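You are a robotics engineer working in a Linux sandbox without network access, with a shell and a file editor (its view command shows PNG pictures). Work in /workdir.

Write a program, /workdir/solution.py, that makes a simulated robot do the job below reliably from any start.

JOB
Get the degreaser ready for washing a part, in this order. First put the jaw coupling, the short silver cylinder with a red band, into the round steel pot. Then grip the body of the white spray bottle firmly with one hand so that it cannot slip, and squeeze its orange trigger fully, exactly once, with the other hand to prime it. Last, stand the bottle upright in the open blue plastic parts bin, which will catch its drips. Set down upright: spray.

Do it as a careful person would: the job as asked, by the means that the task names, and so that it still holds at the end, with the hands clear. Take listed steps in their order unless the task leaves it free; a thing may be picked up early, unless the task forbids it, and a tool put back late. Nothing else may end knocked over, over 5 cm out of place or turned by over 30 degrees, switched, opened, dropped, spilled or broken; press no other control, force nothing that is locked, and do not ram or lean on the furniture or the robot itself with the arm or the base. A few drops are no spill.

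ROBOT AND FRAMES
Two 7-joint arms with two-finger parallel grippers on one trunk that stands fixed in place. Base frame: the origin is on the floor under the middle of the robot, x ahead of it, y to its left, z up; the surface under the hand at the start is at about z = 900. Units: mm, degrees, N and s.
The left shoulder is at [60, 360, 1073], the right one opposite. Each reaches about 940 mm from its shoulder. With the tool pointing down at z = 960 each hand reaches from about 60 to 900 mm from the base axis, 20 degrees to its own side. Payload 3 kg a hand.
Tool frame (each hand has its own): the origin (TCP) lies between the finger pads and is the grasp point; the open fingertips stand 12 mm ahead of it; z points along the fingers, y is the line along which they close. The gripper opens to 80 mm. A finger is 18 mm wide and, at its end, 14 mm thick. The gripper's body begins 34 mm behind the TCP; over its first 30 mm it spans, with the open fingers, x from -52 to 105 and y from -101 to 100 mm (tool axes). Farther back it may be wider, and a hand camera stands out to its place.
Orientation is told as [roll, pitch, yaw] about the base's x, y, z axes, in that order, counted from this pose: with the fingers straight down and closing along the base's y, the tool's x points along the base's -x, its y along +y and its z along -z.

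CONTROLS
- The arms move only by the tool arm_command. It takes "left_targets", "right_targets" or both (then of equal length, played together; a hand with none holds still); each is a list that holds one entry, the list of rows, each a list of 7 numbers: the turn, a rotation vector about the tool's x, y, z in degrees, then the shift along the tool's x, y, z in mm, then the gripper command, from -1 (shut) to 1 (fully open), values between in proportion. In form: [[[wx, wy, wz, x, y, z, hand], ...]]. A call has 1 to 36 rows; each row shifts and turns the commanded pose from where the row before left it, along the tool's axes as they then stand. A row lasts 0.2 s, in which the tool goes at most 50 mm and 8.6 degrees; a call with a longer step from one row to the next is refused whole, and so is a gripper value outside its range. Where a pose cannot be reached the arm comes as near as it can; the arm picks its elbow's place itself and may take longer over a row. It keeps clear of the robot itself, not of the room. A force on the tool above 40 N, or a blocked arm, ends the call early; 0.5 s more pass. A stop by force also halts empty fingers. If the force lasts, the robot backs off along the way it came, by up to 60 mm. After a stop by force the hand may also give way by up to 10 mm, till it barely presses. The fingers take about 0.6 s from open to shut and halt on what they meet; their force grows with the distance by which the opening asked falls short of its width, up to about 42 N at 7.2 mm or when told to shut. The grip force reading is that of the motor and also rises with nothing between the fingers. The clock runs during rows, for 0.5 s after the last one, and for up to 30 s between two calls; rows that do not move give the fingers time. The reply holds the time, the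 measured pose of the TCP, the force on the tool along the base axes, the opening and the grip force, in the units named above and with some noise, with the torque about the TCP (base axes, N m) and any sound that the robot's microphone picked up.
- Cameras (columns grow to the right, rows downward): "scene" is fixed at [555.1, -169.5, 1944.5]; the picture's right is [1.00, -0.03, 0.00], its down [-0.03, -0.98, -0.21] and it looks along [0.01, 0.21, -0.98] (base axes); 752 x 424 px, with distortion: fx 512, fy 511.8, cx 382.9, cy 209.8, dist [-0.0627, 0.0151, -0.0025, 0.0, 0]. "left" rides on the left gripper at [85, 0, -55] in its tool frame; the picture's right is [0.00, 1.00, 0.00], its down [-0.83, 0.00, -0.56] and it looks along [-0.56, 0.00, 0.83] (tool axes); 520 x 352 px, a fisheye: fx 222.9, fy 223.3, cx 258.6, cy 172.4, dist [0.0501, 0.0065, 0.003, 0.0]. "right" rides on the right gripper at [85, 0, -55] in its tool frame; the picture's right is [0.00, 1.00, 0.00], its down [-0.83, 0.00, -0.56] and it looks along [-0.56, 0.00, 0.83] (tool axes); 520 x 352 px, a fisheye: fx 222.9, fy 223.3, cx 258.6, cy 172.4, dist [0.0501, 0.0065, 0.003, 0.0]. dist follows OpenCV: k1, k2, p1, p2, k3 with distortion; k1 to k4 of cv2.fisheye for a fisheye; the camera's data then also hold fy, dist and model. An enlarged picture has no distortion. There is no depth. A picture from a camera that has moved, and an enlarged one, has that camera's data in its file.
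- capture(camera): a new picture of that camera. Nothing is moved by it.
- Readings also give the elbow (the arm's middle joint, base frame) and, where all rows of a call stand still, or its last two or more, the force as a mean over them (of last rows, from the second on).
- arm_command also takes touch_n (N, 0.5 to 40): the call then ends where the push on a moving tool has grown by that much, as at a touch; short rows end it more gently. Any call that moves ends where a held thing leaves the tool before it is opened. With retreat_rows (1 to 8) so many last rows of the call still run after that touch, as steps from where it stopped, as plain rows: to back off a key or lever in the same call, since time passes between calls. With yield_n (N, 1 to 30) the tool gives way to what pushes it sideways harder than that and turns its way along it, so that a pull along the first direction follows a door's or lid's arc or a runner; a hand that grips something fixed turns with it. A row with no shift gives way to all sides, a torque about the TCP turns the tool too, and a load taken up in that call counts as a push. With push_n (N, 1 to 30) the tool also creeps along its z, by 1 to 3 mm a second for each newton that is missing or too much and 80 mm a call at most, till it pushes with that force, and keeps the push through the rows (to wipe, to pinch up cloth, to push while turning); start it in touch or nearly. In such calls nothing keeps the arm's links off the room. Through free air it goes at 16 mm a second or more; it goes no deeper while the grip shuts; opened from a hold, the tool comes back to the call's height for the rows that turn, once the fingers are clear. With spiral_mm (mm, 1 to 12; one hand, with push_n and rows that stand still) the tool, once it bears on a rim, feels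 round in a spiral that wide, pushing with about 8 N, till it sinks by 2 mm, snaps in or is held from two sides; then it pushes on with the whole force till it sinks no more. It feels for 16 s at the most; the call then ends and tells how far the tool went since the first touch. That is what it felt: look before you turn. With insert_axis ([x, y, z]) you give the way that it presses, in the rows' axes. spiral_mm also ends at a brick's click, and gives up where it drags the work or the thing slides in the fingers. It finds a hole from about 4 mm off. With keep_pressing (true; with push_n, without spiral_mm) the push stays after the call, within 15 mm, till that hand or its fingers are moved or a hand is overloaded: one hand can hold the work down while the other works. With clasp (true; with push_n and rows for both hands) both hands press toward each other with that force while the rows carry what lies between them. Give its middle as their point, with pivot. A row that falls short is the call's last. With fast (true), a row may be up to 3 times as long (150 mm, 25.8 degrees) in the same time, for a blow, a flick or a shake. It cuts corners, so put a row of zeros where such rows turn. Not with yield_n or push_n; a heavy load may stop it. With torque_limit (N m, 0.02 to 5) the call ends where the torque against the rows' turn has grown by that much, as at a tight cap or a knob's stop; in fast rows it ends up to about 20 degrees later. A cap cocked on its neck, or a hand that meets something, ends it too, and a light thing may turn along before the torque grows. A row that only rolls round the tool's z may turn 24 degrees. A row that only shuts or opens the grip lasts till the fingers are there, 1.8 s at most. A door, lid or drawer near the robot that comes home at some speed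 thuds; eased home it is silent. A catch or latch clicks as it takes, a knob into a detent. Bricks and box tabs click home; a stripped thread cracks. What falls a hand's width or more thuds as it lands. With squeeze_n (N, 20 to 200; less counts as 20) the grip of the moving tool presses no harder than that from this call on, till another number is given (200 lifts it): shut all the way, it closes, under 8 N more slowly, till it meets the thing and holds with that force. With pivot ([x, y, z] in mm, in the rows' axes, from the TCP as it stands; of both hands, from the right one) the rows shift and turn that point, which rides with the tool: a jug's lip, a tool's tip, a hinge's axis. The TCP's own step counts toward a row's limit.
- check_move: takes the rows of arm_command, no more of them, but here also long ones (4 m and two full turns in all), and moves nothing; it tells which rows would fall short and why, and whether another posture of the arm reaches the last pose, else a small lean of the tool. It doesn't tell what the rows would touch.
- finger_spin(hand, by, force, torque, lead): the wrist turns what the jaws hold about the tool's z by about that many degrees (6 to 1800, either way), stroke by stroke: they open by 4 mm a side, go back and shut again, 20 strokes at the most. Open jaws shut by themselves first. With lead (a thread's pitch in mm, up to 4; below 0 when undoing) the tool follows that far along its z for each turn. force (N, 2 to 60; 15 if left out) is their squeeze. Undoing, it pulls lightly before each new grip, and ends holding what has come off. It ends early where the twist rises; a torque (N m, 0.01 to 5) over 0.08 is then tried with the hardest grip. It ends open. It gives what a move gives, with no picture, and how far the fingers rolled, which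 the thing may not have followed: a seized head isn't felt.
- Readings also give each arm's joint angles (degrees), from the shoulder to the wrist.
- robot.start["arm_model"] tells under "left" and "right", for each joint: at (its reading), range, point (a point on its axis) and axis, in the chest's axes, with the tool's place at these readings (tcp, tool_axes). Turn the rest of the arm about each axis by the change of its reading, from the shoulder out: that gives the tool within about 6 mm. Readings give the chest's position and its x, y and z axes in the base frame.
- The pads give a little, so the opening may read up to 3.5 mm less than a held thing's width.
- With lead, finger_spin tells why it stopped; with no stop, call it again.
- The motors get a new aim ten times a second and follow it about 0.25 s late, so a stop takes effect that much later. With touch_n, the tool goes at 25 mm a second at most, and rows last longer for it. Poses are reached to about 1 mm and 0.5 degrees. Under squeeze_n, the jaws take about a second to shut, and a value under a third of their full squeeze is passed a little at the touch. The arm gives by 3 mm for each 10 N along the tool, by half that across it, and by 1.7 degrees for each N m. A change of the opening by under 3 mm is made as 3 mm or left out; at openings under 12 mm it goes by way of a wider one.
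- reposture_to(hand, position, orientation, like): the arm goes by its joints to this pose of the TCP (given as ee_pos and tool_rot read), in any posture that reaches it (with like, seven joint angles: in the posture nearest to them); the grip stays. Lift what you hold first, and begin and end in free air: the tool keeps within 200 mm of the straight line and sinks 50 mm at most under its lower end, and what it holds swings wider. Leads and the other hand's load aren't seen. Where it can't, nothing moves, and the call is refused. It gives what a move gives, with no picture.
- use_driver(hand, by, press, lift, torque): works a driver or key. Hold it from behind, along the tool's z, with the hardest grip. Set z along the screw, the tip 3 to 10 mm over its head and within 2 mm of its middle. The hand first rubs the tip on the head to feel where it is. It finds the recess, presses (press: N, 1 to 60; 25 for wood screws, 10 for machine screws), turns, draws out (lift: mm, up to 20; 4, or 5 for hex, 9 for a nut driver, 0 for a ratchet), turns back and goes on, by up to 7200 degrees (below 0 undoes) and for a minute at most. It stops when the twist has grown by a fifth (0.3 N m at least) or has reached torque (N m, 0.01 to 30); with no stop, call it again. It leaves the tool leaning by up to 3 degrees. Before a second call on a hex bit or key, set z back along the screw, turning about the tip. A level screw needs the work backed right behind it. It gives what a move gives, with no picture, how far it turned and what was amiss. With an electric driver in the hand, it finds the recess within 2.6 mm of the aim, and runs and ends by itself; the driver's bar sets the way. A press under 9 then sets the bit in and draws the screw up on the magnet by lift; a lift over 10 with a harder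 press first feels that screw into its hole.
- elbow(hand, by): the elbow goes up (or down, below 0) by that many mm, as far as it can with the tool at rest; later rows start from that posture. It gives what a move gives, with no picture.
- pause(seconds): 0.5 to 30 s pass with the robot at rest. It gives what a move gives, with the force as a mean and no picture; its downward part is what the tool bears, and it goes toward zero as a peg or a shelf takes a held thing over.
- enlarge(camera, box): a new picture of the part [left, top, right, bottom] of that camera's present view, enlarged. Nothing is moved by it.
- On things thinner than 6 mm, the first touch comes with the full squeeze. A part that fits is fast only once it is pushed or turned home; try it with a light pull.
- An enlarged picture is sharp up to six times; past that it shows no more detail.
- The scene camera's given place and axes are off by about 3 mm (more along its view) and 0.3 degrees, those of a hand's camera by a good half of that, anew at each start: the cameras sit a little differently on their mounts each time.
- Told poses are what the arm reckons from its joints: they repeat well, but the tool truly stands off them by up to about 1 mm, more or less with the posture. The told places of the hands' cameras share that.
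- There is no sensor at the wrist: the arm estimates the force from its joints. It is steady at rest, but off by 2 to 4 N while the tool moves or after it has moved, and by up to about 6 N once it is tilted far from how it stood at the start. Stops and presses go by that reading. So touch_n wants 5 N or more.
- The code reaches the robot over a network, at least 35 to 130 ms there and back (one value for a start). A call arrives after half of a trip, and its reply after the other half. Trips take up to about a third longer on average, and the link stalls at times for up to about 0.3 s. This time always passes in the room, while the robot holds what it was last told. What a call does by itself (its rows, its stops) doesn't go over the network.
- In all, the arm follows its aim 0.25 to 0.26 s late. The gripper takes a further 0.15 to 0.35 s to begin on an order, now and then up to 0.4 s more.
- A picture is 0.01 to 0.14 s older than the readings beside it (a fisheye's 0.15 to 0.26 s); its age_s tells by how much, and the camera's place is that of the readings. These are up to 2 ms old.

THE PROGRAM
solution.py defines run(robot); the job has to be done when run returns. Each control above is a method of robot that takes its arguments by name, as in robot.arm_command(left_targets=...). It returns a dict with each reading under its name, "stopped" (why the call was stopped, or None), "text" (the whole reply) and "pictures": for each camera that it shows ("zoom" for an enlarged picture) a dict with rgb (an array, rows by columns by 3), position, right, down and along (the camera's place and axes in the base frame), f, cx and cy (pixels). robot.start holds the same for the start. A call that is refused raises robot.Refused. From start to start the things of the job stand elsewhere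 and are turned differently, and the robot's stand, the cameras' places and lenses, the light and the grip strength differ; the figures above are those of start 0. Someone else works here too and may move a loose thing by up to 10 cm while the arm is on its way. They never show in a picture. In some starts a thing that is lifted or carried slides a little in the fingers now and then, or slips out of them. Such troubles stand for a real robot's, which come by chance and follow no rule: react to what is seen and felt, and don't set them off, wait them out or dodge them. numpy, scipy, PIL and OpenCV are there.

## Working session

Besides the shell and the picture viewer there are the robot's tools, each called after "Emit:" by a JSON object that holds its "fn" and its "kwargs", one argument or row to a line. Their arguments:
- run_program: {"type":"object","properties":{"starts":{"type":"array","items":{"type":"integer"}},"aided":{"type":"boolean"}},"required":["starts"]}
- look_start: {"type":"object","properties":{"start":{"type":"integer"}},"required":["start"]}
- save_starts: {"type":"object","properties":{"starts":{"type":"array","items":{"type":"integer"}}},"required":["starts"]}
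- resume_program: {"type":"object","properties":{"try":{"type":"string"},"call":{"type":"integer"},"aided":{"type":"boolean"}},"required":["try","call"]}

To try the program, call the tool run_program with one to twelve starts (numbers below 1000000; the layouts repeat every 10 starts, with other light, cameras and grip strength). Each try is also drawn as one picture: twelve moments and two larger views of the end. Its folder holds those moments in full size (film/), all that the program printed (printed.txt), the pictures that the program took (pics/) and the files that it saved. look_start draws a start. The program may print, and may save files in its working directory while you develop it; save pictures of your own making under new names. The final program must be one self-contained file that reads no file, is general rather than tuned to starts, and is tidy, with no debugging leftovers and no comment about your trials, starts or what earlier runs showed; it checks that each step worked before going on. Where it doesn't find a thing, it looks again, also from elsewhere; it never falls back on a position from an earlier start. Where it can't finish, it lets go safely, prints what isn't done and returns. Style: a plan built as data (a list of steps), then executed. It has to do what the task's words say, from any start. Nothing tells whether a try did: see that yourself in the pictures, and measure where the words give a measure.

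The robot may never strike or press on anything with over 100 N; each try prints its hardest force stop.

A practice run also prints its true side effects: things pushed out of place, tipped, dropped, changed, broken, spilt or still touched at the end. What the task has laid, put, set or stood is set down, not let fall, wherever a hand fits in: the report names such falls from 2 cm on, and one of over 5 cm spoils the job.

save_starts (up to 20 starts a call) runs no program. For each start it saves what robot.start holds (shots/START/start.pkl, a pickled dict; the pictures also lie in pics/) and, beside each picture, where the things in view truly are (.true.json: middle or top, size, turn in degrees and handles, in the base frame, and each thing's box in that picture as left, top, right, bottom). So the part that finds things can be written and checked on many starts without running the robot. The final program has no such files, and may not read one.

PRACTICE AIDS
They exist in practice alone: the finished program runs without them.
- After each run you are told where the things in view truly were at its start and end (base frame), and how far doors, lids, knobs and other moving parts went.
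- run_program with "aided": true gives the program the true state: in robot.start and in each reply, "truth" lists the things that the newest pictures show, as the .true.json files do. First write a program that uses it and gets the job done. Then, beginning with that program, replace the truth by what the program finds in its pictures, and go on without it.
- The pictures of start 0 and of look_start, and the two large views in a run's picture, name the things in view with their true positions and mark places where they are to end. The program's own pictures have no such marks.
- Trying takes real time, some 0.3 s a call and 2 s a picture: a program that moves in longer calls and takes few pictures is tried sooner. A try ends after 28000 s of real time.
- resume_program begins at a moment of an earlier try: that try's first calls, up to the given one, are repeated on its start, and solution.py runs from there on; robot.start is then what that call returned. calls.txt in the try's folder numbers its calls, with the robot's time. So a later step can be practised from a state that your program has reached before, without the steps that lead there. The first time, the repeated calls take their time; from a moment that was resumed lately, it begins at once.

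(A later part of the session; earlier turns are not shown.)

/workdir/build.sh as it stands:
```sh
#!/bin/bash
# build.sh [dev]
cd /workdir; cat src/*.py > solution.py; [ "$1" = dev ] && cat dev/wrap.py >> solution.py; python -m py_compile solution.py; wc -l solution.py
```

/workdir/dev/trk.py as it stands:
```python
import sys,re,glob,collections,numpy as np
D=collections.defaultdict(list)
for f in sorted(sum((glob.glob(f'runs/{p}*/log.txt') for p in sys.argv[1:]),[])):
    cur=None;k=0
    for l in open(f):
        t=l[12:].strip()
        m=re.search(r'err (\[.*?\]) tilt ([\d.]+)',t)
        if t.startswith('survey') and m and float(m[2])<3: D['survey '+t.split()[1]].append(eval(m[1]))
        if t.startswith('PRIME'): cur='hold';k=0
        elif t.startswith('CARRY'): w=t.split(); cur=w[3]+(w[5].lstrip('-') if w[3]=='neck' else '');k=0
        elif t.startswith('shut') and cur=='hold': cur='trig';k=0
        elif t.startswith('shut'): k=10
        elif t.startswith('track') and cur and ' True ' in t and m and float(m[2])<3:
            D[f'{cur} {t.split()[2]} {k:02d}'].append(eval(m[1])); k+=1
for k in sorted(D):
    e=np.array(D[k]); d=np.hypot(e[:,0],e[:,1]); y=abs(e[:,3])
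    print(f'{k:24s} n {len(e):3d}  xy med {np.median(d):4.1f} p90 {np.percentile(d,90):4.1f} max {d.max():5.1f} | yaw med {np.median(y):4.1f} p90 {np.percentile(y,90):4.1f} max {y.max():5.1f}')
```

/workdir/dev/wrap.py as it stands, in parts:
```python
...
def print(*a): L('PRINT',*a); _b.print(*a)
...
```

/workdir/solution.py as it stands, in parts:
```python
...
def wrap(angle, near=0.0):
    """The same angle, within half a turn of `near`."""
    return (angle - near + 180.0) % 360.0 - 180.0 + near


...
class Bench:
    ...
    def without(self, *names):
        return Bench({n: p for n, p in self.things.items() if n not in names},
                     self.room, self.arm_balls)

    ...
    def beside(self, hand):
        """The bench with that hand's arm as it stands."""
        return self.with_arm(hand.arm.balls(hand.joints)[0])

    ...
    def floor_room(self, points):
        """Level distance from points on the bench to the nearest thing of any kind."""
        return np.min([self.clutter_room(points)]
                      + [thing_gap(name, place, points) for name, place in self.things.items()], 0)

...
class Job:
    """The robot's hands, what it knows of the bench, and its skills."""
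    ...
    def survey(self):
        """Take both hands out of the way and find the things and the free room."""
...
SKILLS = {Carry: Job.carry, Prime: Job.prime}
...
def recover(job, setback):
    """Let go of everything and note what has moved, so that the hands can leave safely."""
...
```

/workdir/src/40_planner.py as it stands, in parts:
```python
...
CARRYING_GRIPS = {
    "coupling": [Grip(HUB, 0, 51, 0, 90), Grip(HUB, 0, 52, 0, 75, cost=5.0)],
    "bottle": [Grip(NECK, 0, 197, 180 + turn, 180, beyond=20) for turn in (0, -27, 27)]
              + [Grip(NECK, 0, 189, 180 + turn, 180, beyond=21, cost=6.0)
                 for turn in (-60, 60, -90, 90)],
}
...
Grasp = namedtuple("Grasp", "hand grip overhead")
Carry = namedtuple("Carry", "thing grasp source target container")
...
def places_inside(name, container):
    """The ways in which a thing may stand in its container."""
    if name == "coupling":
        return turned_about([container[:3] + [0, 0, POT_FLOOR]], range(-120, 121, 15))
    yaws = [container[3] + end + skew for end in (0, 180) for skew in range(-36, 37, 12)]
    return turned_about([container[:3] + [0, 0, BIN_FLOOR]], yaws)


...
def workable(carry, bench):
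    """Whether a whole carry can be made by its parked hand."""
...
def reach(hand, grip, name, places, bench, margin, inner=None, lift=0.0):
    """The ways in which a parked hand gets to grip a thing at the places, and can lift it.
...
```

Emit:
{"fn": "run_program", "kwargs": {
  "starts": [50,51,55],
  "aided": true
}}

```text
start 50: the program ran to its end; ended at 386 s after 227 calls; force stops 0; side effects: none; picture: runs/022_start50/film.png
truly, at the start (base frame, mm): jaw coupling middle [775.0, -229.0, 928.0], turned 113.0 degrees; oil pot middle [574.0, 49.0, 940.0], turned -29.0 degrees; degreaser spray middle [752.0, 116.0, 1035.0], turned 1.0 degrees; degreaser spray trigger middle [715.0, 115.0, 1125.0], turned to -0.0 degrees (shut 0.0, open 20.0); blue parts bin top [635.0, 256.0, 904.0], turned -98.0 degrees; belt pulley middle [591.0, -320.0, 915.0], turned -93.0 degrees; blue parts bin middle [635.0, 256.0, 945.0], turned -98.0 degrees; sponge middle [420.0, -220.0, 916.0]; housing blank middle [400.0, 220.0, 915.0], turned -93.0 degrees; housing blank middle [400.0, -20.0, 915.0], turned -79.0 degrees; hand file middle [800.0, -500.0, 911.0], turned -93.0 degrees
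truly, at the end (base frame, mm): jaw coupling middle [574.0, 47.0, 934.0], turned 137.0 degrees; oil pot middle [575.0, 48.0, 940.0], turned -28.0 degrees; degreaser spray middle [625.0, 263.0, 1039.0], turned -37.0 degrees; degreaser spray trigger middle [596.0, 285.0, 1129.0], turned to -0.0 degrees (shut 0.0, open 20.0); bow shackle middle [400.0, -506.0, 910.0], turned -93.0 degrees; housing blank middle [400.0, 220.0, 915.0], turned -93.0 degrees; bow shackle middle [520.0, -506.0, 910.0], turned -86.0 degrees; sponge middle [420.0, -220.0, 916.0]
truly, parts that move: degreaser spray trigger turns from 0 (shut) to 20 (open) degrees: -0 at the start, -0 to 20 on the way, -0 at the end; main bench screw drawer slides from 0 (shut) to 400 (open) mm: 0 at the start, 0 to 0 on the way, 0 at the end
Done: put the jaw coupling into the pot
Done: hold the bottle and squeeze its trigger once
Done: stand the bottle in the bin

start 51: the program ran to its end; ended at 317 s after 184 calls; force stops 0; side effects: none; picture: runs/022_start51/film.png
truly, at the start (base frame, mm): jaw coupling middle [690.0, -462.0, 928.0], turned 85.0 degrees; oil pot middle [616.0, -112.0, 940.0], turned -19.0 degrees; degreaser spray middle [796.0, -220.0, 1035.0], turned 179.0 degrees; degreaser spray trigger middle [833.0, -221.0, 1125.0], turned to -0.0 degrees (shut 0.0, open 20.0); blue parts bin top [626.0, 244.0, 904.0], turned 126.0 degrees; belt pulley middle [600.0, -456.0, 915.0], turned -93.0 degrees; sponge middle [370.0, -270.0, 916.0]; bow shackle middle [470.0, -556.0, 910.0], turned -86.0 degrees; bow shackle middle [350.0, -556.0, 910.0], turned -93.0 degrees; housing blank middle [350.0, 50.0, 915.0], turned -86.0 degrees; housing blank middle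 [350.0, 170.0, 915.0], turned -93.0 degrees; blue parts bin middle [626.0, 244.0, 945.0], turned 126.0 degrees; housing blank middle [350.0, -70.0, 915.0], turned -79.0 degrees; hand file middle [750.0, -550.0, 911.0], turned -93.0 degrees
truly, at the end (base frame, mm): jaw coupling middle [616.0, -114.0, 934.0], turned 120.0 degrees; oil pot middle [616.0, -115.0, 940.0], turned -18.0 degrees; degreaser spray middle [630.0, 247.0, 1039.0], turned -140.0 degrees; degreaser spray trigger middle [658.0, 270.0, 1129.0], turned to -0.0 degrees (shut 0.0, open 20.0); bow shackle middle [350.0, -556.0, 910.0], turned -93.0 degrees; sponge middle [370.0, -270.0, 916.0]; bow shackle middle [470.0, -556.0, 910.0], turned -86.0 degrees
truly, parts that move: degreaser spray trigger turns from 0 (shut) to 20 (open) degrees: -0 at the start, -0 to 20 on the way, -0 at the end
Done: put the jaw coupling into the pot
Done: hold the bottle and squeeze its trigger once
Done: stand the bottle in the bin

start 55: the program ran to its end; ended at 257 s after 159 calls; force stops 0; side effects: none; picture: runs/022_start55/film.png
truly, at the start (base frame, mm): jaw coupling middle [633.0, -123.0, 928.0], turned -78.0 degrees; oil pot middle [642.0, 31.0, 940.0], turned 53.0 degrees; degreaser spray middle [758.0, -119.0, 1035.0], turned -178.0 degrees; degreaser spray trigger middle [795.0, -118.0, 1125.0], turned to -0.0 degrees (shut 0.0, open 20.0); blue parts bin top [812.0, 240.0, 904.0], turned -160.0 degrees; housing blank middle [400.0, 220.0, 915.0], turned -93.0 degrees; sponge middle [420.0, -220.0, 916.0]; housing blank middle [400.0, 100.0, 915.0], turned -86.0 degrees; housing blank middle [400.0, -20.0, 915.0], turned -79.0 degrees; belt pulley middle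 [650.0, -406.0, 915.0], turned -93.0 degrees; bow shackle middle [520.0, -506.0, 910.0], turned -86.0 degrees; bow shackle middle [400.0, -506.0, 910.0], turned -93.0 degrees; blue parts bin middle [812.0, 240.0, 945.0], turned -160.0 degrees
truly, at the end (base frame, mm): jaw coupling middle [643.0, 28.0, 934.0], turned -120.0 degrees; oil pot middle [643.0, 30.0, 940.0], turned 53.0 degrees; degreaser spray middle [819.0, 230.0, 1039.0], turned 153.0 degrees; degreaser spray trigger middle [851.0, 213.0, 1129.0], turned to -0.0 degrees (shut 0.0, open 20.0); bow shackle middle [400.0, -506.0, 910.0], turned -93.0 degrees; housing blank middle [400.0, 220.0, 915.0], turned -93.0 degrees; bow shackle middle [520.0, -506.0, 910.0], turned -86.0 degrees; sponge middle [420.0, -220.0, 916.0]
truly, parts that move: degreaser spray trigger turns from 0 (shut) to 20 (open) degrees: -0 at the start, -0 to 20 on the way, -0 at the end; main bench screw drawer slides from 0 (shut) to 400 (open) mm: 0 at the start, 0 to 0 on the way, 0 at the end
Done: put the jaw coupling into the pot
Done: hold the bottle and squeeze its trigger once
Done: stand the bottle in the bin
```

```bash
cd /workdir && grep -vE "move |survey (pot|bin|coupling)|cpu" runs/022_start50/log.txt | cut -c1-135 | sed -n 14,75p; python dev/trk.py 022 | grep "^neck\|pot"
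```

```text
[ 49    73] survey bottle [758.0, 120.0, 900.0, -181.0] err [3.1, 3.7, 0.0, -1.6] tilt 0
[ 49    73] PRINT Done: put the jaw coupling into the pot
[ 49    73] CARRY bottle left neck turn 270 tilt 180 over 150 [758.0, 120.0, 900.0, -181.0] -> [525.0, -105.0, 900.0, 140.0] None
[ 54   100] track left bottle True [753.0, 113.0, 900.0, 175.0] err [-2.1, -2.9, 0.0, -5.8] tilt 0 tcp z 1089.2
[ 57   102] track left bottle True [753.0, 115.0, 900.0, -179.0] err [-2.1, -0.8, 0.0, 0.4] tilt 0 tcp z 1088.7
[ 60   105] track left bottle True [753.0, 116.0, 900.0, -179.0] err [-2.4, 0.1, 0.0, 0.4] tilt 0 tcp z 1088.6
[ 63   108] track left bottle True [753.0, 116.0, 900.0, -179.0] err [-2.1, 0.1, 0.0, -0.4] tilt 0 tcp z 1089.2
[ 64   110] feel left left 0.3 z 1089.0 w 63.9 [-0.5, 5.0, -0.2]
[ 66   111] track left bottle True [753.0, 117.0, 900.0, -179.0] err [-2.4, 0.8, 0.0, 0.2] tilt 0 tcp z 1089.0
[ 67   118]   inhand [18.0, 2.0, -54.0, 0.0] z 1089.1 w 14.6
[ 67   118] shut left 14.6 38.9
[ 72   132] feel left left 8.1 z 1089.0 w 14.6 [-0.7, 5.0, -1.3]
[ 76   138] track left bottle True [524.0, -107.0, 900.0, 141.0] err [-1.8, -0.1, 0.0, 0.3] tilt 0 tcp z 1089.5
[ 87   147] survey bottle [526.0, -106.0, 900.0, 140.0] err [1.0, 1.2, 0.0, -1.1] tilt 0
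[ 87   147] CARRY bottle right neck turn 180 tilt 180 over 150 [526.0, -106.0, 900.0, 140.0] -> [525.0, -105.0, 900.0, 100.0] None
[ 92   174] track right bottle True [525.0, -111.0, 900.0, 142.0] err [-0.1, -3.6, 0.0, 1.3] tilt 0 tcp z 1096.7
[ 95   176] track right bottle True [524.0, -110.0, 900.0, 141.0] err [-1.0, -2.7, 0.0, 0.4] tilt 0 tcp z 1096.5
[ 98   179] track right bottle True [525.0, -110.0, 900.0, 142.0] err [0.1, -3.3, 0.0, 0.5] tilt 0 tcp z 1096.9
[101   182] track right bottle True [526.0, -110.0, 900.0, 141.0] err [0.7, -3.3, 0.0, -0.1] tilt 0 tcp z 1097.4
[102   184] feel right left 1.2 z 1096.4 w 63.9 [10.2, -2.1, 1.7]
[104   185] track right bottle True [527.0, -110.0, 900.0, 142.0] err [1.3, -3.2, 0.0, 0.5] tilt 0 tcp z 1096.5
[105   192]   inhand [14.0, -1.0, -63.0, 1.0] z 1098.3 w 16.3
[105   192] shut right 16.3 39.0
[110   202] feel right left 10.2 z 1099.0 w 16.3 [6.1, 2.3, 0.0]
[112   204] feel right left 0.7 z 1096.4 w 26.2 [6.7, 1.7, 0.4]
[116   210] track right bottle True [522.0, -101.0, 900.0, 109.0] err [-2.1, -0.6, 0.0, 1.1] tilt 0 tcp z 1097.4
[127   220] survey bottle [525.0, -99.0, 900.0, 109.0] err [1.1, 1.5, 0.0, 1.0] tilt 0
[127   220] PRIME right body turn 0 tilt 30 over 150 | left trigger turn -90 tilt 15 over 150
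[132   238] track right bottle True [526.0, -102.0, 900.0, 113.0] err [1.8, -1.5, 0.0, 5.1] tilt 0 tcp z 1054.7
[135   241] track right bottle True [524.0, -102.0, 900.0, 117.0] err [-0.3, -1.5, 0.0, 8.8] tilt 0 tcp z 1037.3
[138   243] track right bottle True [526.0, -101.0, 900.0, 109.0] err [2.3, -0.5, 0.0, 1.2] tilt 0 tcp z 1022.2
[141   246] track right bottle True [526.0, -101.0, 900.0, 106.0] err [2.3, -0.3, 0.0, -1.8] tilt 0 tcp z 1008.9
[142   249] feel right left 0.4 z 999.7 w 79.9 [7.6, 0.5, -0.4]
[144   250] track right bottle True [526.0, -102.0, 900.0, 108.0] err [2.3, -1.1, 0.0, -0.2] tilt 0 tcp z 999.7
[145   252] shut right 54.4 39.0
[150   262] track left bottle True [528.0, -98.0, 900.0, 109.0] err [2.7, 2.8, 0.0, 0.2] tilt 0 tcp z 1135.1
[153   265] track left bottle True [526.0, -98.0, 900.0, 108.0] err [0.9, 2.5, 0.0, -1.0] tilt 0 tcp z 1125.7
[156   268] track left bottle True [525.0, -99.0, 900.0, 109.0] err [0.5, 2.0, 0.0, 0.3] tilt 0 tcp z 1117.7
[159   271] track left bottle True [525.0, -99.0, 900.0, 109.0] err [-0.3, 1.7, 0.0, 0.2] tilt 0 tcp z 1111.3
[160   273] feel left left 0.5 z 1106.2 w 79.9 [-2.0, -0.8, -2.2]
[162   274] track left bottle True [524.0, -100.0, 900.0, 110.0] err [-1.0, 0.7, 0.0, 0.6] tilt 0 tcp z 1106.2
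[165   279] heard: click
[165   279] shut left 51.3 39.3
[185   307] survey bottle [525.0, -99.0, 900.0, 110.0] err [1.4, 1.6, 0.0, 0.9] tilt 0
[185   307] PRINT Done: hold the bottle and squeeze its trigger once
[185   307] CARRY bottle right neck turn 153 tilt 180 over 150 [525.0, -99.0, 900.0, 110.0] -> [635.0, 257.0, 904.0, 135.0] bin
[190   326] track right bottle True [522.0, -99.0, 900.0, 110.0] err [-1.6, 2.3, 0.0, 0.9] tilt 0 tcp z 1097.9
[193   329] track right bottle True [523.0, -100.0, 900.0, 109.0] err [-1.3, 0.4, 0.0, 0.3] tilt 0 tcp z 1097.3
[196   332] track right bottle True [522.0, -101.0, 900.0, 109.0] err [-1.6, -0.2, 0.0, 0.3] tilt 0 tcp z 1096.9
[199   334] track right bottle True [522.0, -102.0, 900.0, 109.0] err [-1.6, -1.0, 0.0, 0.3] tilt 0 tcp z 1096.6
[200   337] feel right left 1.0 z 1096.9 w 63.9 [5.4, 1.3, -1.0]
[202   338] track right bottle True [522.0, -103.0, 900.0, 109.0] err [-1.9, -2.0, 0.0, 0.2] tilt 0 tcp z 1097.0
[203   340] shut right 16.3 39.4
[210   351] changes False [('bin', 'err [-0.4, 0.9, 0.0, -1.3] tilt 0')]
[212   363] feel right left 9.4 z 1101.9 w 16.0 [9.4, 2.5, 9.0]
[216   370] track right bottle True [626.0, 261.0, 904.0, 144.0] err [-1.6, -0.2, 0.0, 0.8] tilt 0 tcp z 1094.7
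[227   380] survey bottle [631.0, 264.0, 900.0, 143.0] err [3.7, 2.9, -4.0, -0.2] tilt 0
[227   380] PRINT Done: stand the bottle in the bin
coupling pot 10          n   3  xy med  3.4 p90  3.6 max   3.7 | yaw med  0.0 p90  0.0 max   0.0
coupling pot 11          n   3  xy med  2.8 p90  3.7 max   3.9 | yaw med  0.0 p90  0.0 max   0.0
coupling pot 13          n   3  xy med  2.7 p90  3.1 max   3.1 | yaw med  0.0 p90  0.0 max   0.0
neck120 bottle 00        n   1  xy med  3.3 p90  3.3 max   3.3 | yaw med  3.3 p90  3.3 max   3.3
neck120 bottle 01        n   1  xy med  1.7 p90  1.7 max   1.7 | yaw med  2.2 p90  2.2 max   2.2
neck120 bottle 02        n   1  xy med  1.2 p90  1.2 max   1.2 | yaw med  1.0 p90  1.0 max   1.0
neck120 bottle 03        n   1  xy med  1.3 p90  1.3 max   1.3 | yaw med  0.6 p90  0.6 max   0.6
neck120 bottle 04        n   1  xy med  2.8 p90  2.8 max   2.8 | yaw med  0.6 p90  0.6 max   0.6
neck120 bottle 10        n   1  xy med  3.2 p90  3.2 max   3.2 | yaw med  2.1 p90  2.1 max   2.1
neck153 bottle 00        n   2  xy med  3.6 p90  4.3 max   4.5 | yaw med  0.5 p90  0.8 max   0.9
neck153 bottle 01        n   2  xy med  1.7 p90  2.0 max   2.1 | yaw med  0.2 p90  0.3 max   0.3
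neck153 bottle 02        n   2  xy med  1.9 p90  2.1 max   2.2 | yaw med  0.6 p90  0.8 max   0.9
neck153 bottle 03        n   2  xy med  1.6 p90  1.8 max   1.9 | yaw med  0.3 p90  0.4 max   0.4
neck153 bottle 04        n   2  xy med  1.6 p90  2.5 max   2.8 | yaw med  0.3 p90  0.4 max   0.4
neck153 bottle 10        n   2  xy med  4.1 p90  6.1 max   6.6 | yaw med  1.5 p90  2.0 max   2.1
neck180 bottle 00        n   1  xy med  3.6 p90  3.6 max   3.6 | yaw med  1.3 p90  1.3 max   1.3
neck180 bottle 01        n   1  xy med  2.9 p90  2.9 max   2.9 | yaw med  0.4 p90  0.4 max   0.4
neck180 bottle 02        n   1  xy med  3.3 p90  3.3 max   3.3 | yaw med  0.5 p90  0.5 max   0.5
neck180 bottle 03        n   1  xy med  3.4 p90  3.4 max   3.4 | yaw med  0.1 p90  0.1 max   0.1
neck180 bottle 04        n   1  xy med  3.5 p90  3.5 max   3.5 | yaw med  0.5 p90  0.5 max   0.5
neck180 bottle 10        n   1  xy med  2.2 p90  2.2 max   2.2 | yaw med  1.1 p90  1.1 max   1.1
neck207 bottle 00        n   1  xy med  4.8 p90  4.8 max   4.8 | yaw med  0.7 p90  0.7 max   0.7
neck207 bottle 01        n   1  xy med  1.3 p90  1.3 max   1.3 | yaw med  0.9 p90  0.9 max   0.9
neck207 bottle 02        n   1  xy med  0.5 p90  0.5 max   0.5 | yaw med  0.7 p90  0.7 max   0.7
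neck207 bottle 03        n   1  xy med  0.9 p90  0.9 max   0.9 | yaw med  0.7 p90  0.7 max   0.7
neck207 bottle 04        n   1  xy med  1.3 p90  1.3 max   1.3 | yaw med  1.8 p90  1.8 max   1.8
neck207 bottle 10        n   1  xy med  4.6 p90  4.6 max   4.6 | yaw med  2.0 p90  2.0 max   2.0
neck270 bottle 00        n   1  xy med  3.6 p90  3.6 max   3.6 | yaw med  5.8 p90  5.8 max   5.8
neck270 bottle 01        n   1  xy med  2.2 p90  2.2 max   2.2 | yaw med  0.4 p90  0.4 max   0.4
neck270 bottle 02        n   1  xy med  2.4 p90  2.4 max   2.4 | yaw med  0.4 p90  0.4 max   0.4
neck270 bottle 03        n   1  xy med  2.1 p90  2.1 max   2.1 | yaw med  0.4 p90  0.4 max   0.4
neck270 bottle 04        n   1  xy med  2.5 p90  2.5 max   2.5 | yaw med  0.2 p90  0.2 max   0.2
neck270 bottle 10        n   1  xy med  1.8 p90  1.8 max   1.8 | yaw med  0.3 p90  0.3 max   0.3
survey pot               n  15  xy med  3.0 p90  4.0 max   4.3 | yaw med  0.0 p90  0.0 max   0.0
```

View /workdir/runs/022_start50/film.png

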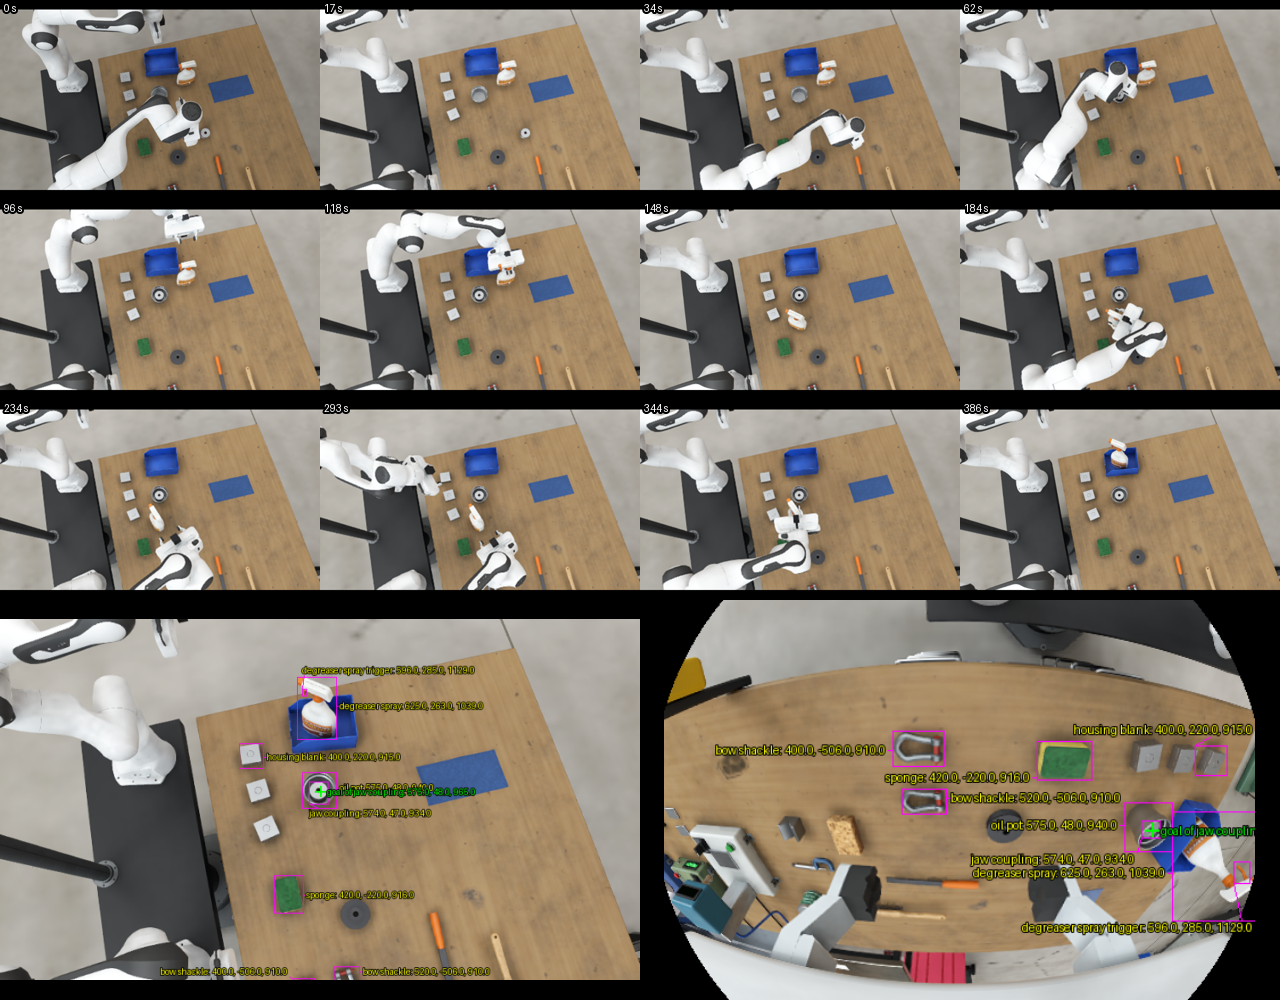

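```bash
cd /workdir && python - <<'E'
import glob,re
rows=[]
for f in sorted(glob.glob('runs/0[12]*/log.txt')):
    L=open(f).read().splitlines(); st=None
    for l in L:
        t=l[12:].strip()
        if t.startswith('PRIME'): st=[];clicks=0
        elif st is not None and t.startswith('heard'): clicks+=t.count('click')
        elif st is not None and t.startswith('shut'):
            st.append(tuple(map(float,t.split()[2:4])))
        elif st is not None and t.startswith(('survey','PRINT')):
            if len(st)>1: rows.append((st[1][1],st[1][0],st[0][0],clicks,len(st),f.split('/')[1]))
            st=None
for r in sorted(rows)[:14]: print(r)
print(len(rows),'max width',max(r[1] for r in rows),'min',min(r[1] for r in rows),'clicks',set(r[3] for r in rows))
E
```

```text
(20.4, 51.7, 54.6, 1, 2, '013_start23')
(21.1, 51.2, 54.6, 1, 2, '013_start13')
(28.4, 51.2, 54.2, 1, 2, '013_start29')
(28.6, 50.8, 54.4, 1, 2, '016_start35')
(28.9, 51.2, 54.5, 1, 2, '011_start2')
(29.1, 51.5, 54.5, 1, 2, '010_start2')
(30.4, 51.2, 54.1, 1, 2, '011_start8')
(30.7, 51.5, 54.3, 1, 2, '013_start24')
(30.8, 50.2, 54.4, 1, 2, '013_start28')
(32.1, 51.7, 53.6, 1, 2, '013_start20')
(32.6, 50.7, 54.2, 1, 2, '011_start16')
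(34.2, 51.1, 53.6, 1, 2, '016_start32')
(35.0, 50.9, 54.0, 1, 2, '013_start21')
(35.0, 51.1, 54.4, 1, 2, '013_start27')
40 max width 51.9 min 49.9 clicks {1}
```

```bash
cd /workdir && sed -i 's/for skew in range(-36, 37, 12)/for skew in range(-24, 25, 12)/' src/40_planner.py && cat > /tmp/exp2.py <<'E'

def _stress(robot):
    global LIFTS
    job=Job(robot); job.potted=True; rng=np.random.default_rng(int(robot.start['left_ee_pos'][0]*10+robot.start['right_ee_pos'][1]*10)%1000)
    for n in range(7):
        try:
            job.survey(); now=job.bench.things['bottle']; free=job.bench.without('bottle')
            if _T['bottle_tilt']>5: print('TIPPED'); return
            LIFTS=dict(LIFTS,bottle=(116.0,) if n%2 else (32.,70.,116.))
            opts=[(h,g) for h in job.hands for g in CARRYING_GRIPS['bottle']]
            opts.sort(key=lambda o:-o[1].cost*0.15+rng.uniform()); c=None
            for h,g in opts:
                ok=reach(h,g,'bottle',now[None],free.beside(h.other),3.0,lift=LIFTS['bottle'][0])
                if not len(ok[0]): continue
                for _ in range(12):
                    t=np.array([rng.uniform(560,820),np.clip(now[1]+rng.uniform(-200,200),-250,250),900,now[3]+rng.uniform(-40,40)])
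                    if free.floor_room(t[None,:3])[0]<80: continue
                    if not len(reach(h,g,'bottle',t[None],free.beside(h.other),7.0,lift=32)[0]): continue
                    c=Carry('bottle',Grasp(h,g,ok[1][0]),now,t,None)
                    if workable(c,job.bench): break
                    c=None
                if c: break
            if not c: print('no grip'); return
            SKILLS[Carry](job,c); e=_T['bottle']-c.target
            L('RESULT',g.turn,np.round([*e[:2],wrap(e[3])]).tolist(),_T['bottle_tilt'])
        except (Setback,robot.Refused) as s: recover(job,s)
    job.survey()
_run=_stress
E
./build.sh dev && cat /tmp/exp2.py >> solution.py
```

```text
1530 solution.py
```

Emit:
{"fn": "run_program", "kwargs": {
  "starts": [22,26,34,37,39,35,13,23,41,38,30,44],
  "aided": true
}}

```text
start 22: the program ran to its end; ended at 300 s after 163 calls; force stops 0; side effects: none; picture: runs/023_start22/film.png
truly, at the start (base frame, mm): jaw coupling middle [705.0, -166.0, 928.0], turned -61.0 degrees; oil pot middle [559.0, 322.0, 940.0], turned 90.0 degrees; degreaser spray middle [818.0, -140.0, 1035.0], turned -99.0 degrees; degreaser spray trigger middle [824.0, -103.0, 1125.0], turned to -0.0 degrees (shut 0.0, open 20.0); blue parts bin top [702.0, 117.0, 904.0], turned -20.0 degrees; housing blank middle [350.0, 150.0, 915.0], turned -86.0 degrees; housing blank middle [350.0, 270.0, 915.0], turned -93.0 degrees; belt pulley middle [600.0, -321.0, 915.0], turned -93.0 degrees; blue parts bin middle [702.0, 117.0, 945.0], turned -20.0 degrees; housing blank middle [350.0, 30.0, 915.0], turned -79.0 degrees; sponge middle [370.0, -170.0, 916.0]; bow shackle middle [470.0, -456.0, 910.0], turned -86.0 degrees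; hand file middle [750.0, -450.0, 911.0], turned -93.0 degrees; bow shackle middle [350.0, -456.0, 910.0], turned -93.0 degrees
truly, at the end (base frame, mm): jaw coupling middle [705.0, -166.0, 928.0], turned -61.0 degrees; oil pot middle [559.0, 322.0, 940.0], turned 90.0 degrees; degreaser spray middle [593.0, -88.0, 1035.0], turned -125.0 degrees; degreaser spray trigger middle [614.0, -58.0, 1125.0], turned to -0.0 degrees (shut 0.0, open 20.0); blue parts bin top [702.0, 117.0, 904.0], turned -20.0 degrees; bow shackle middle [350.0, -456.0, 910.0], turned -93.0 degrees; housing blank middle [350.0, 270.0, 915.0], turned -93.0 degrees; bow shackle middle [470.0, -456.0, 910.0], turned -86.0 degrees
truly, parts that move: degreaser spray trigger turns from 0 (shut) to 20 (open) degrees: -0 at the start, -0 to -0 on the way, -0 at the end
no grip

start 26: the program ran to its end; ended at 479 s after 257 calls; force stops 0; side effects: none; picture: runs/023_start26/film.png
truly, at the start (base frame, mm): jaw coupling middle [773.0, -247.0, 928.0], turned -154.0 degrees; oil pot middle [523.0, -22.0, 940.0], turned 19.0 degrees; degreaser spray middle [722.0, 122.0, 1035.0], turned -177.0 degrees; degreaser spray trigger middle [758.0, 124.0, 1125.0], turned to -0.0 degrees (shut 0.0, open 20.0); blue parts bin top [502.0, 312.0, 904.0], turned -168.0 degrees; blue parts bin middle [502.0, 312.0, 945.0], turned -168.0 degrees; housing blank middle [350.0, 220.0, 915.0], turned -93.0 degrees; belt pulley middle [600.0, -261.0, 915.0], turned -93.0 degrees; housing blank middle [350.0, 100.0, 915.0], turned -86.0 degrees; sponge middle [370.0, -220.0, 916.0]; housing blank middle [350.0, -20.0, 915.0], turned -79.0 degrees
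truly, at the end (base frame, mm): jaw coupling middle [773.0, -247.0, 928.0], turned -154.0 degrees; oil pot middle [523.0, -22.0, 940.0], turned 19.0 degrees; degreaser spray middle [605.0, 135.0, 1035.0], turned 126.0 degrees; degreaser spray trigger middle [626.0, 105.0, 1125.0], turned to -0.0 degrees (shut 0.0, open 20.0); blue parts bin top [502.0, 312.0, 904.0], turned -168.0 degrees; bow shackle middle [350.0, -506.0, 910.0], turned -93.0 degrees; bow shackle middle [470.0, -506.0, 910.0], turned -86.0 degrees; housing blank middle [350.0, 220.0, 915.0], turned -93.0 degrees; sponge middle [370.0, -220.0, 916.0]; blue parts bin middle [502.0, 312.0, 945.0], turned -168.0 degrees
truly, parts that move: degreaser spray trigger turns from 0 (shut) to 20 (open) degrees: -0 at the start, -0 to -0 on the way, -0 at the end

start 34: the program ran to its end; ended at 17 s after 13 calls; force stops 0; side effects: none; picture: runs/023_start34/film.png
truly, at the start (base frame, mm): jaw coupling middle [713.0, -268.0, 928.0], turned -34.0 degrees; oil pot middle [631.0, -39.0, 940.0], turned -26.0 degrees; degreaser spray middle [792.0, -142.0, 1035.0], turned -75.0 degrees; blue parts bin top [849.0, 167.0, 904.0], turned 77.0 degrees; belt pulley middle [600.0, -399.0, 915.0], turned -93.0 degrees; housing blank middle [350.0, 100.0, 915.0], turned -86.0 degrees; sponge middle [370.0, -220.0, 916.0]; housing blank middle [350.0, 220.0, 915.0], turned -93.0 degrees; bow shackle middle [470.0, -506.0, 910.0], turned -86.0 degrees; housing blank middle [350.0, -20.0, 915.0], turned -79.0 degrees; bow shackle middle [350.0, -506.0, 910.0], turned -93.0 degrees
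truly, at the end (base frame, mm): jaw coupling middle [713.0, -268.0, 928.0], turned -34.0 degrees; oil pot middle [631.0, -39.0, 940.0], turned -26.0 degrees; degreaser spray middle [792.0, -142.0, 1035.0], turned -75.0 degrees; degreaser spray trigger middle [783.0, -106.0, 1125.0], turned to -0.0 degrees (shut 0.0, open 20.0); blue parts bin top [849.0, 167.0, 904.0], turned 77.0 degrees; bow shackle middle [350.0, -506.0, 910.0], turned -93.0 degrees; bow shackle middle [470.0, -506.0, 910.0], turned -86.0 degrees; housing blank middle [350.0, 220.0, 915.0], turned -93.0 degrees; sponge middle [370.0, -220.0, 916.0]
truly, parts that move: degreaser spray trigger turns from 0 (shut) to 20 (open) degrees: -0 at the start, -0 to -0 on the way, -0 at the end
no grip

start 37: the program ran to its end; ended at 485 s after 268 calls; force stops 0; side effects: none; picture: runs/023_start37/film.png
truly, at the start (base frame, mm): jaw coupling middle [749.0, -318.0, 928.0], turned -164.0 degrees; oil pot middle [695.0, -194.0, 940.0], turned -6.0 degrees; degreaser spray middle [574.0, -213.0, 1035.0], turned 121.0 degrees; degreaser spray trigger middle [593.0, -245.0, 1125.0], turned to -0.0 degrees (shut 0.0, open 20.0); blue parts bin top [718.0, 249.0, 904.0], turned 144.0 degrees; bow shackle middle [520.0, -506.0, 910.0], turned -86.0 degrees; bow shackle middle [400.0, -506.0, 910.0], turned -93.0 degrees; sponge middle [420.0, -220.0, 916.0]; housing blank middle [400.0, 100.0, 915.0], turned -86.0 degrees; housing blank middle [400.0, 220.0, 915.0], turned -93.0 degrees; belt pulley middle [650.0, -472.0, 915.0], turned -93.0 degrees; housing blank middle [400.0, -20.0, 915.0], turned -79.0 degrees
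truly, at the end (base frame, mm): jaw coupling middle [749.0, -318.0, 928.0], turned -164.0 degrees; oil pot middle [695.0, -194.0, 940.0], turned -6.0 degrees; degreaser spray middle [630.0, 87.0, 1035.0], turned 57.0 degrees; degreaser spray trigger middle [609.0, 56.0, 1125.0], turned to -0.0 degrees (shut 0.0, open 20.0); blue parts bin top [718.0, 249.0, 904.0], turned 144.0 degrees; bow shackle middle [400.0, -506.0, 910.0], turned -93.0 degrees; housing blank middle [400.0, 220.0, 915.0], turned -93.0 degrees; bow shackle middle [520.0, -506.0, 910.0], turned -86.0 degrees; sponge middle [420.0, -220.0, 916.0]
truly, parts that move: degreaser spray trigger turns from 0 (shut) to 20 (open) degrees: -0 at the start, -0 to -0 on the way, -0 at the end; main bench screw drawer slides from 0 (shut) to 400 (open) mm: 0 at the start, 0 to 0 on the way, 0 at the end

start 39: the program ran to its end; ended at 473 s after 261 calls; force stops 0; side effects: none; picture: runs/023_start39/film.png
truly, at the start (base frame, mm): jaw coupling middle [770.0, -253.0, 928.0], turned -48.0 degrees; oil pot middle [469.0, 163.0, 940.0], turned 77.0 degrees; degreaser spray middle [706.0, -118.0, 1035.0], turned -170.0 degrees; degreaser spray trigger middle [743.0, -111.0, 1125.0], turned to -0.0 degrees (shut 0.0, open 20.0); blue parts bin top [675.0, 209.0, 904.0], turned -15.0 degrees; blue parts bin middle [675.0, 209.0, 945.0], turned -15.0 degrees; belt pulley middle [600.0, -253.0, 915.0], turned -93.0 degrees; sponge middle [370.0, -270.0, 916.0]; housing blank middle [350.0, 170.0, 915.0], turned -93.0 degrees; housing blank middle [350.0, -70.0, 915.0], turned -79.0 degrees; bow shackle middle [470.0, -556.0, 910.0], turned -86.0 degrees
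truly, at the end (base frame, mm): jaw coupling middle [770.0, -253.0, 928.0], turned -48.0 degrees; oil pot middle [469.0, 163.0, 940.0], turned 77.0 degrees; degreaser spray middle [758.0, 18.0, 1035.0], turned 169.0 degrees; degreaser spray trigger middle [794.0, 11.0, 1125.0], turned to -0.0 degrees (shut 0.0, open 20.0); blue parts bin top [675.0, 209.0, 904.0], turned -15.0 degrees; bow shackle middle [350.0, -556.0, 910.0], turned -93.0 degrees; sponge middle [370.0, -270.0, 916.0]; bow shackle middle [470.0, -556.0, 910.0], turned -86.0 degrees
truly, parts that move: degreaser spray trigger turns from 0 (shut) to 20 (open) degrees: -0 at the start, -0 to -0 on the way, -0 at the end

start 35: the program ran to its end; ended at 470 s after 263 calls; force stops 0; side effects: none; picture: runs/023_start35/film.png
truly, at the start (base frame, mm): jaw coupling middle [633.0, -123.0, 928.0], turned -78.0 degrees; oil pot middle [642.0, 31.0, 940.0], turned 53.0 degrees; degreaser spray middle [758.0, -119.0, 1035.0], turned -178.0 degrees; degreaser spray trigger middle [795.0, -118.0, 1125.0], turned to -0.0 degrees (shut 0.0, open 20.0); blue parts bin top [812.0, 240.0, 904.0], turned -160.0 degrees; sponge middle [420.0, -220.0, 916.0]; blue parts bin middle [812.0, 240.0, 945.0], turned -160.0 degrees; housing blank middle [400.0, 220.0, 915.0], turned -93.0 degrees; housing blank middle [400.0, 100.0, 915.0], turned -86.0 degrees; housing blank middle [400.0, -20.0, 915.0], turned -79.0 degrees; bow shackle middle [400.0, -506.0, 910.0], turned -93.0 degrees; belt pulley middle [650.0, -406.0, 915.0], turned -93.0 degrees; bow shackle middle [520.0, -506.0, 910.0], turned -86.0 degrees
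truly, at the end (base frame, mm): jaw coupling middle [633.0, -123.0, 928.0], turned -78.0 degrees; oil pot middle [642.0, 31.0, 940.0], turned 53.0 degrees; degreaser spray middle [581.0, -246.0, 1035.0], turned -167.0 degrees; degreaser spray trigger middle [617.0, -238.0, 1125.0], turned to -0.0 degrees (shut 0.0, open 20.0); blue parts bin top [812.0, 240.0, 904.0], turned -160.0 degrees; bow shackle middle [400.0, -506.0, 910.0], turned -93.0 degrees; housing blank middle [400.0, 220.0, 915.0], turned -93.0 degrees; bow shackle middle [520.0, -506.0, 910.0], turned -86.0 degrees; sponge middle [420.0, -220.0, 916.0]
truly, parts that move: degreaser spray trigger turns from 0 (shut) to 20 (open) degrees: -0 at the start, -0 to -0 on the way, -0 at the end
Setback: the bottle doesn't stand where it was set down

start 13: the program ran to its end; ended at 452 s after 258 calls; force stops 0; side effects: none; picture: runs/023_start13/film.png
truly, at the start (base frame, mm): jaw coupling middle [756.0, -225.0, 928.0], turned -11.0 degrees; oil pot middle [569.0, 132.0, 940.0], turned -155.0 degrees; degreaser spray middle [799.0, 96.0, 1035.0], turned -8.0 degrees; degreaser spray trigger middle [762.0, 101.0, 1125.0], turned to -0.0 degrees (shut 0.0, open 20.0); blue parts bin top [908.0, 296.0, 904.0], turned 2.0 degrees; housing blank middle [400.0, 220.0, 915.0], turned -93.0 degrees; sponge middle [420.0, -220.0, 916.0]; housing blank middle [400.0, 100.0, 915.0], turned -86.0 degrees; belt pulley middle [650.0, -234.0, 915.0], turned -93.0 degrees; housing blank middle [400.0, -20.0, 915.0], turned -79.0 degrees
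truly, at the end (base frame, mm): jaw coupling middle [756.0, -225.0, 928.0], turned -11.0 degrees; oil pot middle [569.0, 132.0, 940.0], turned -155.0 degrees; degreaser spray middle [703.0, 255.0, 1035.0], turned -31.0 degrees; degreaser spray trigger middle [672.0, 274.0, 1125.0], turned to -0.0 degrees (shut 0.0, open 20.0); blue parts bin top [908.0, 296.0, 904.0], turned 2.0 degrees; bow shackle middle [400.0, -506.0, 910.0], turned -93.0 degrees; housing blank middle [400.0, 220.0, 915.0], turned -93.0 degrees; bow shackle middle [520.0, -506.0, 910.0], turned -86.0 degrees; sponge middle [420.0, -220.0, 916.0]
truly, parts that move: degreaser spray trigger turns from 0 (shut) to 20 (open) degrees: -0 at the start, -0 to -0 on the way, -0 at the end

start 23: the program ran to its end; ended at 473 s after 256 calls; force stops 0; side effects: none; picture: runs/023_start23/film.png
truly, at the start (base frame, mm): jaw coupling middle [756.0, -225.0, 928.0], turned -11.0 degrees; oil pot middle [569.0, 132.0, 940.0], turned -155.0 degrees; degreaser spray middle [799.0, 96.0, 1035.0], turned -8.0 degrees; degreaser spray trigger middle [762.0, 101.0, 1125.0], turned to -0.0 degrees (shut 0.0, open 20.0); blue parts bin top [908.0, 296.0, 904.0], turned 2.0 degrees; belt pulley middle [650.0, -234.0, 915.0], turned -93.0 degrees; sponge middle [420.0, -220.0, 916.0]; housing blank middle [400.0, 220.0, 915.0], turned -93.0 degrees; housing blank middle [400.0, 100.0, 915.0], turned -86.0 degrees; housing blank middle [400.0, -20.0, 915.0], turned -79.0 degrees; bow shackle middle [520.0, -506.0, 910.0], turned -86.0 degrees; hand file middle [800.0, -500.0, 911.0], turned -93.0 degrees
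truly, at the end (base frame, mm): jaw coupling middle [756.0, -225.0, 928.0], turned -11.0 degrees; oil pot middle [569.0, 132.0, 940.0], turned -155.0 degrees; degreaser spray middle [668.0, 252.0, 1035.0], turned -19.0 degrees; degreaser spray trigger middle [634.0, 264.0, 1125.0], turned to -0.0 degrees (shut 0.0, open 20.0); blue parts bin top [908.0, 296.0, 904.0], turned 2.0 degrees; bow shackle middle [400.0, -506.0, 910.0], turned -93.0 degrees; housing blank middle [400.0, 220.0, 915.0], turned -93.0 degrees; bow shackle middle [520.0, -506.0, 910.0], turned -86.0 degrees; sponge middle [420.0, -220.0, 916.0]
truly, parts that move: degreaser spray trigger turns from 0 (shut) to 20 (open) degrees: -0 at the start, -0 to -0 on the way, -0 at the end; main bench screw drawer slides from 0 (shut) to 400 (open) mm: 0 at the start, 0 to 0 on the way, 0 at the end

start 41: the program ran to its end; ended at 490 s after 268 calls; force stops 0; side effects: none; picture: runs/023_start41/film.png
truly, at the start (base frame, mm): jaw coupling middle [690.0, -462.0, 928.0], turned 85.0 degrees; oil pot middle [616.0, -112.0, 940.0], turned -19.0 degrees; degreaser spray middle [796.0, -220.0, 1035.0], turned 179.0 degrees; degreaser spray trigger middle [833.0, -221.0, 1125.0], turned to -0.0 degrees (shut 0.0, open 20.0); blue parts bin top [626.0, 244.0, 904.0], turned 126.0 degrees; belt pulley middle [600.0, -456.0, 915.0], turned -93.0 degrees; blue parts bin middle [626.0, 244.0, 945.0], turned 126.0 degrees; sponge middle [370.0, -270.0, 916.0]; bow shackle middle [470.0, -556.0, 910.0], turned -86.0 degrees; housing blank middle [350.0, 50.0, 915.0], turned -86.0 degrees; housing blank middle [350.0, 170.0, 915.0], turned -93.0 degrees; bow shackle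 middle [350.0, -556.0, 910.0], turned -93.0 degrees; hand file middle [750.0, -550.0, 911.0], turned -93.0 degrees; housing blank middle [350.0, -70.0, 915.0], turned -79.0 degrees
truly, at the end (base frame, mm): jaw coupling middle [690.0, -462.0, 928.0], turned 85.0 degrees; oil pot middle [616.0, -112.0, 940.0], turned -19.0 degrees; degreaser spray middle [796.0, -247.0, 1035.0], turned -154.0 degrees; degreaser spray trigger middle [829.0, -231.0, 1125.0], turned to -0.0 degrees (shut 0.0, open 20.0); blue parts bin top [626.0, 244.0, 904.0], turned 126.0 degrees; bow shackle middle [350.0, -556.0, 910.0], turned -93.0 degrees; sponge middle [370.0, -270.0, 916.0]; bow shackle middle [470.0, -556.0, 910.0], turned -86.0 degrees
truly, parts that move: degreaser spray trigger turns from 0 (shut) to 20 (open) degrees: -0 at the start, -0 to -0 on the way, -0 at the end
Setback: the bottle doesn't stand where it was set down

start 38: the program ran to its end; ended at 476 s after 268 calls; force stops 0; side effects: none; picture: runs/023_start38/film.png
truly, at the start (base frame, mm): jaw coupling middle [649.0, 133.0, 928.0], turned -96.0 degrees; oil pot middle [611.0, 271.0, 940.0], turned -123.0 degrees; degreaser spray middle [756.0, 94.0, 1035.0], turned -146.0 degrees; degreaser spray trigger middle [787.0, 115.0, 1125.0], turned to -0.0 degrees (shut 0.0, open 20.0); blue parts bin top [874.0, 326.0, 904.0], turned -112.0 degrees; housing blank middle [450.0, 270.0, 915.0], turned -93.0 degrees; housing blank middle [450.0, 30.0, 915.0], turned -79.0 degrees; sponge middle [470.0, -170.0, 916.0]; housing blank middle [450.0, 150.0, 915.0], turned -86.0 degrees
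truly, at the end (base frame, mm): jaw coupling middle [649.0, 133.0, 928.0], turned -96.0 degrees; oil pot middle [611.0, 271.0, 940.0], turned -123.0 degrees; degreaser spray middle [562.0, -28.0, 1035.0], turned -124.0 degrees; degreaser spray trigger middle [582.0, 3.0, 1125.0], turned to -0.0 degrees (shut 0.0, open 20.0); blue parts bin top [874.0, 326.0, 904.0], turned -112.0 degrees; bow shackle middle [450.0, -456.0, 910.0], turned -93.0 degrees; housing blank middle [450.0, 270.0, 915.0], turned -93.0 degrees
truly, parts that move: degreaser spray trigger turns from 0 (shut) to 20 (open) degrees: -0 at the start, -0 to -0 on the way, -0 at the end; main bench screw drawer slides from 0 (shut) to 400 (open) mm: 0 at the start, 0 to 0 on the way, 0 at the end

start 30: the program ran to its end; ended at 472 s after 254 calls; force stops 0; side effects: none; picture: runs/023_start30/film.png
truly, at the start (base frame, mm): jaw coupling middle [775.0, -229.0, 928.0], turned 113.0 degrees; oil pot middle [574.0, 49.0, 940.0], turned -29.0 degrees; degreaser spray middle [752.0, 116.0, 1035.0], turned 1.0 degrees; degreaser spray trigger middle [715.0, 115.0, 1125.0], turned to -0.0 degrees (shut 0.0, open 20.0); blue parts bin top [635.0, 256.0, 904.0], turned -98.0 degrees; blue parts bin middle [635.0, 256.0, 945.0], turned -98.0 degrees; sponge middle [420.0, -220.0, 916.0]; housing blank middle [400.0, -20.0, 915.0], turned -79.0 degrees; housing blank middle [400.0, 220.0, 915.0], turned -93.0 degrees; belt pulley middle [591.0, -320.0, 915.0], turned -93.0 degrees; housing blank middle [400.0, 100.0, 915.0], turned -86.0 degrees
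truly, at the end (base frame, mm): jaw coupling middle [775.0, -229.0, 928.0], turned 113.0 degrees; oil pot middle [574.0, 49.0, 940.0], turned -29.0 degrees; degreaser spray middle [689.0, -36.0, 1035.0], turned -60.0 degrees; degreaser spray trigger middle [670.0, -4.0, 1125.0], turned to -0.0 degrees (shut 0.0, open 20.0); blue parts bin top [635.0, 256.0, 904.0], turned -98.0 degrees; bow shackle middle [400.0, -506.0, 910.0], turned -93.0 degrees; housing blank middle [400.0, 220.0, 915.0], turned -93.0 degrees; bow shackle middle [520.0, -506.0, 910.0], turned -86.0 degrees; sponge middle [420.0, -220.0, 916.0]
truly, parts that move: degreaser spray trigger turns from 0 (shut) to 20 (open) degrees: -0 at the start, -0 to -0 on the way, -0 at the end

start 44: the program ran to its end; ended at 449 s after 260 calls; force stops 0; side effects: none; picture: runs/023_start44/film.png
truly, at the start (base frame, mm): jaw coupling middle [713.0, -268.0, 928.0], turned -34.0 degrees; oil pot middle [631.0, -39.0, 940.0], turned -26.0 degrees; degreaser spray middle [792.0, -142.0, 1035.0], turned -75.0 degrees; degreaser spray trigger middle [783.0, -106.0, 1125.0], turned to -0.0 degrees (shut 0.0, open 20.0); blue parts bin top [849.0, 167.0, 904.0], turned 77.0 degrees; housing blank middle [350.0, 220.0, 915.0], turned -93.0 degrees; housing blank middle [350.0, 100.0, 915.0], turned -86.0 degrees; belt pulley middle [600.0, -399.0, 915.0], turned -93.0 degrees; bow shackle middle [470.0, -506.0, 910.0], turned -86.0 degrees; housing blank middle [350.0, -20.0, 915.0], turned -79.0 degrees; hand file middle [750.0, -500.0, 911.0], turned -93.0 degrees
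truly, at the end (base frame, mm): jaw coupling middle [713.0, -268.0, 928.0], turned -34.0 degrees; oil pot middle [631.0, -39.0, 940.0], turned -26.0 degrees; degreaser spray middle [610.0, -196.0, 1035.0], turned -28.0 degrees; degreaser spray trigger middle [577.0, -179.0, 1125.0], turned to -0.0 degrees (shut 0.0, open 20.0); blue parts bin top [849.0, 167.0, 904.0], turned 77.0 degrees; bow shackle middle [350.0, -506.0, 910.0], turned -93.0 degrees; bow shackle middle [470.0, -506.0, 910.0], turned -86.0 degrees; housing blank middle [350.0, 220.0, 915.0], turned -93.0 degrees; sponge middle [370.0, -220.0, 916.0]
truly, parts that move: degreaser spray trigger turns from 0 (shut) to 20 (open) degrees: -0 at the start, -0 to -0 on the way, -0 at the end
```

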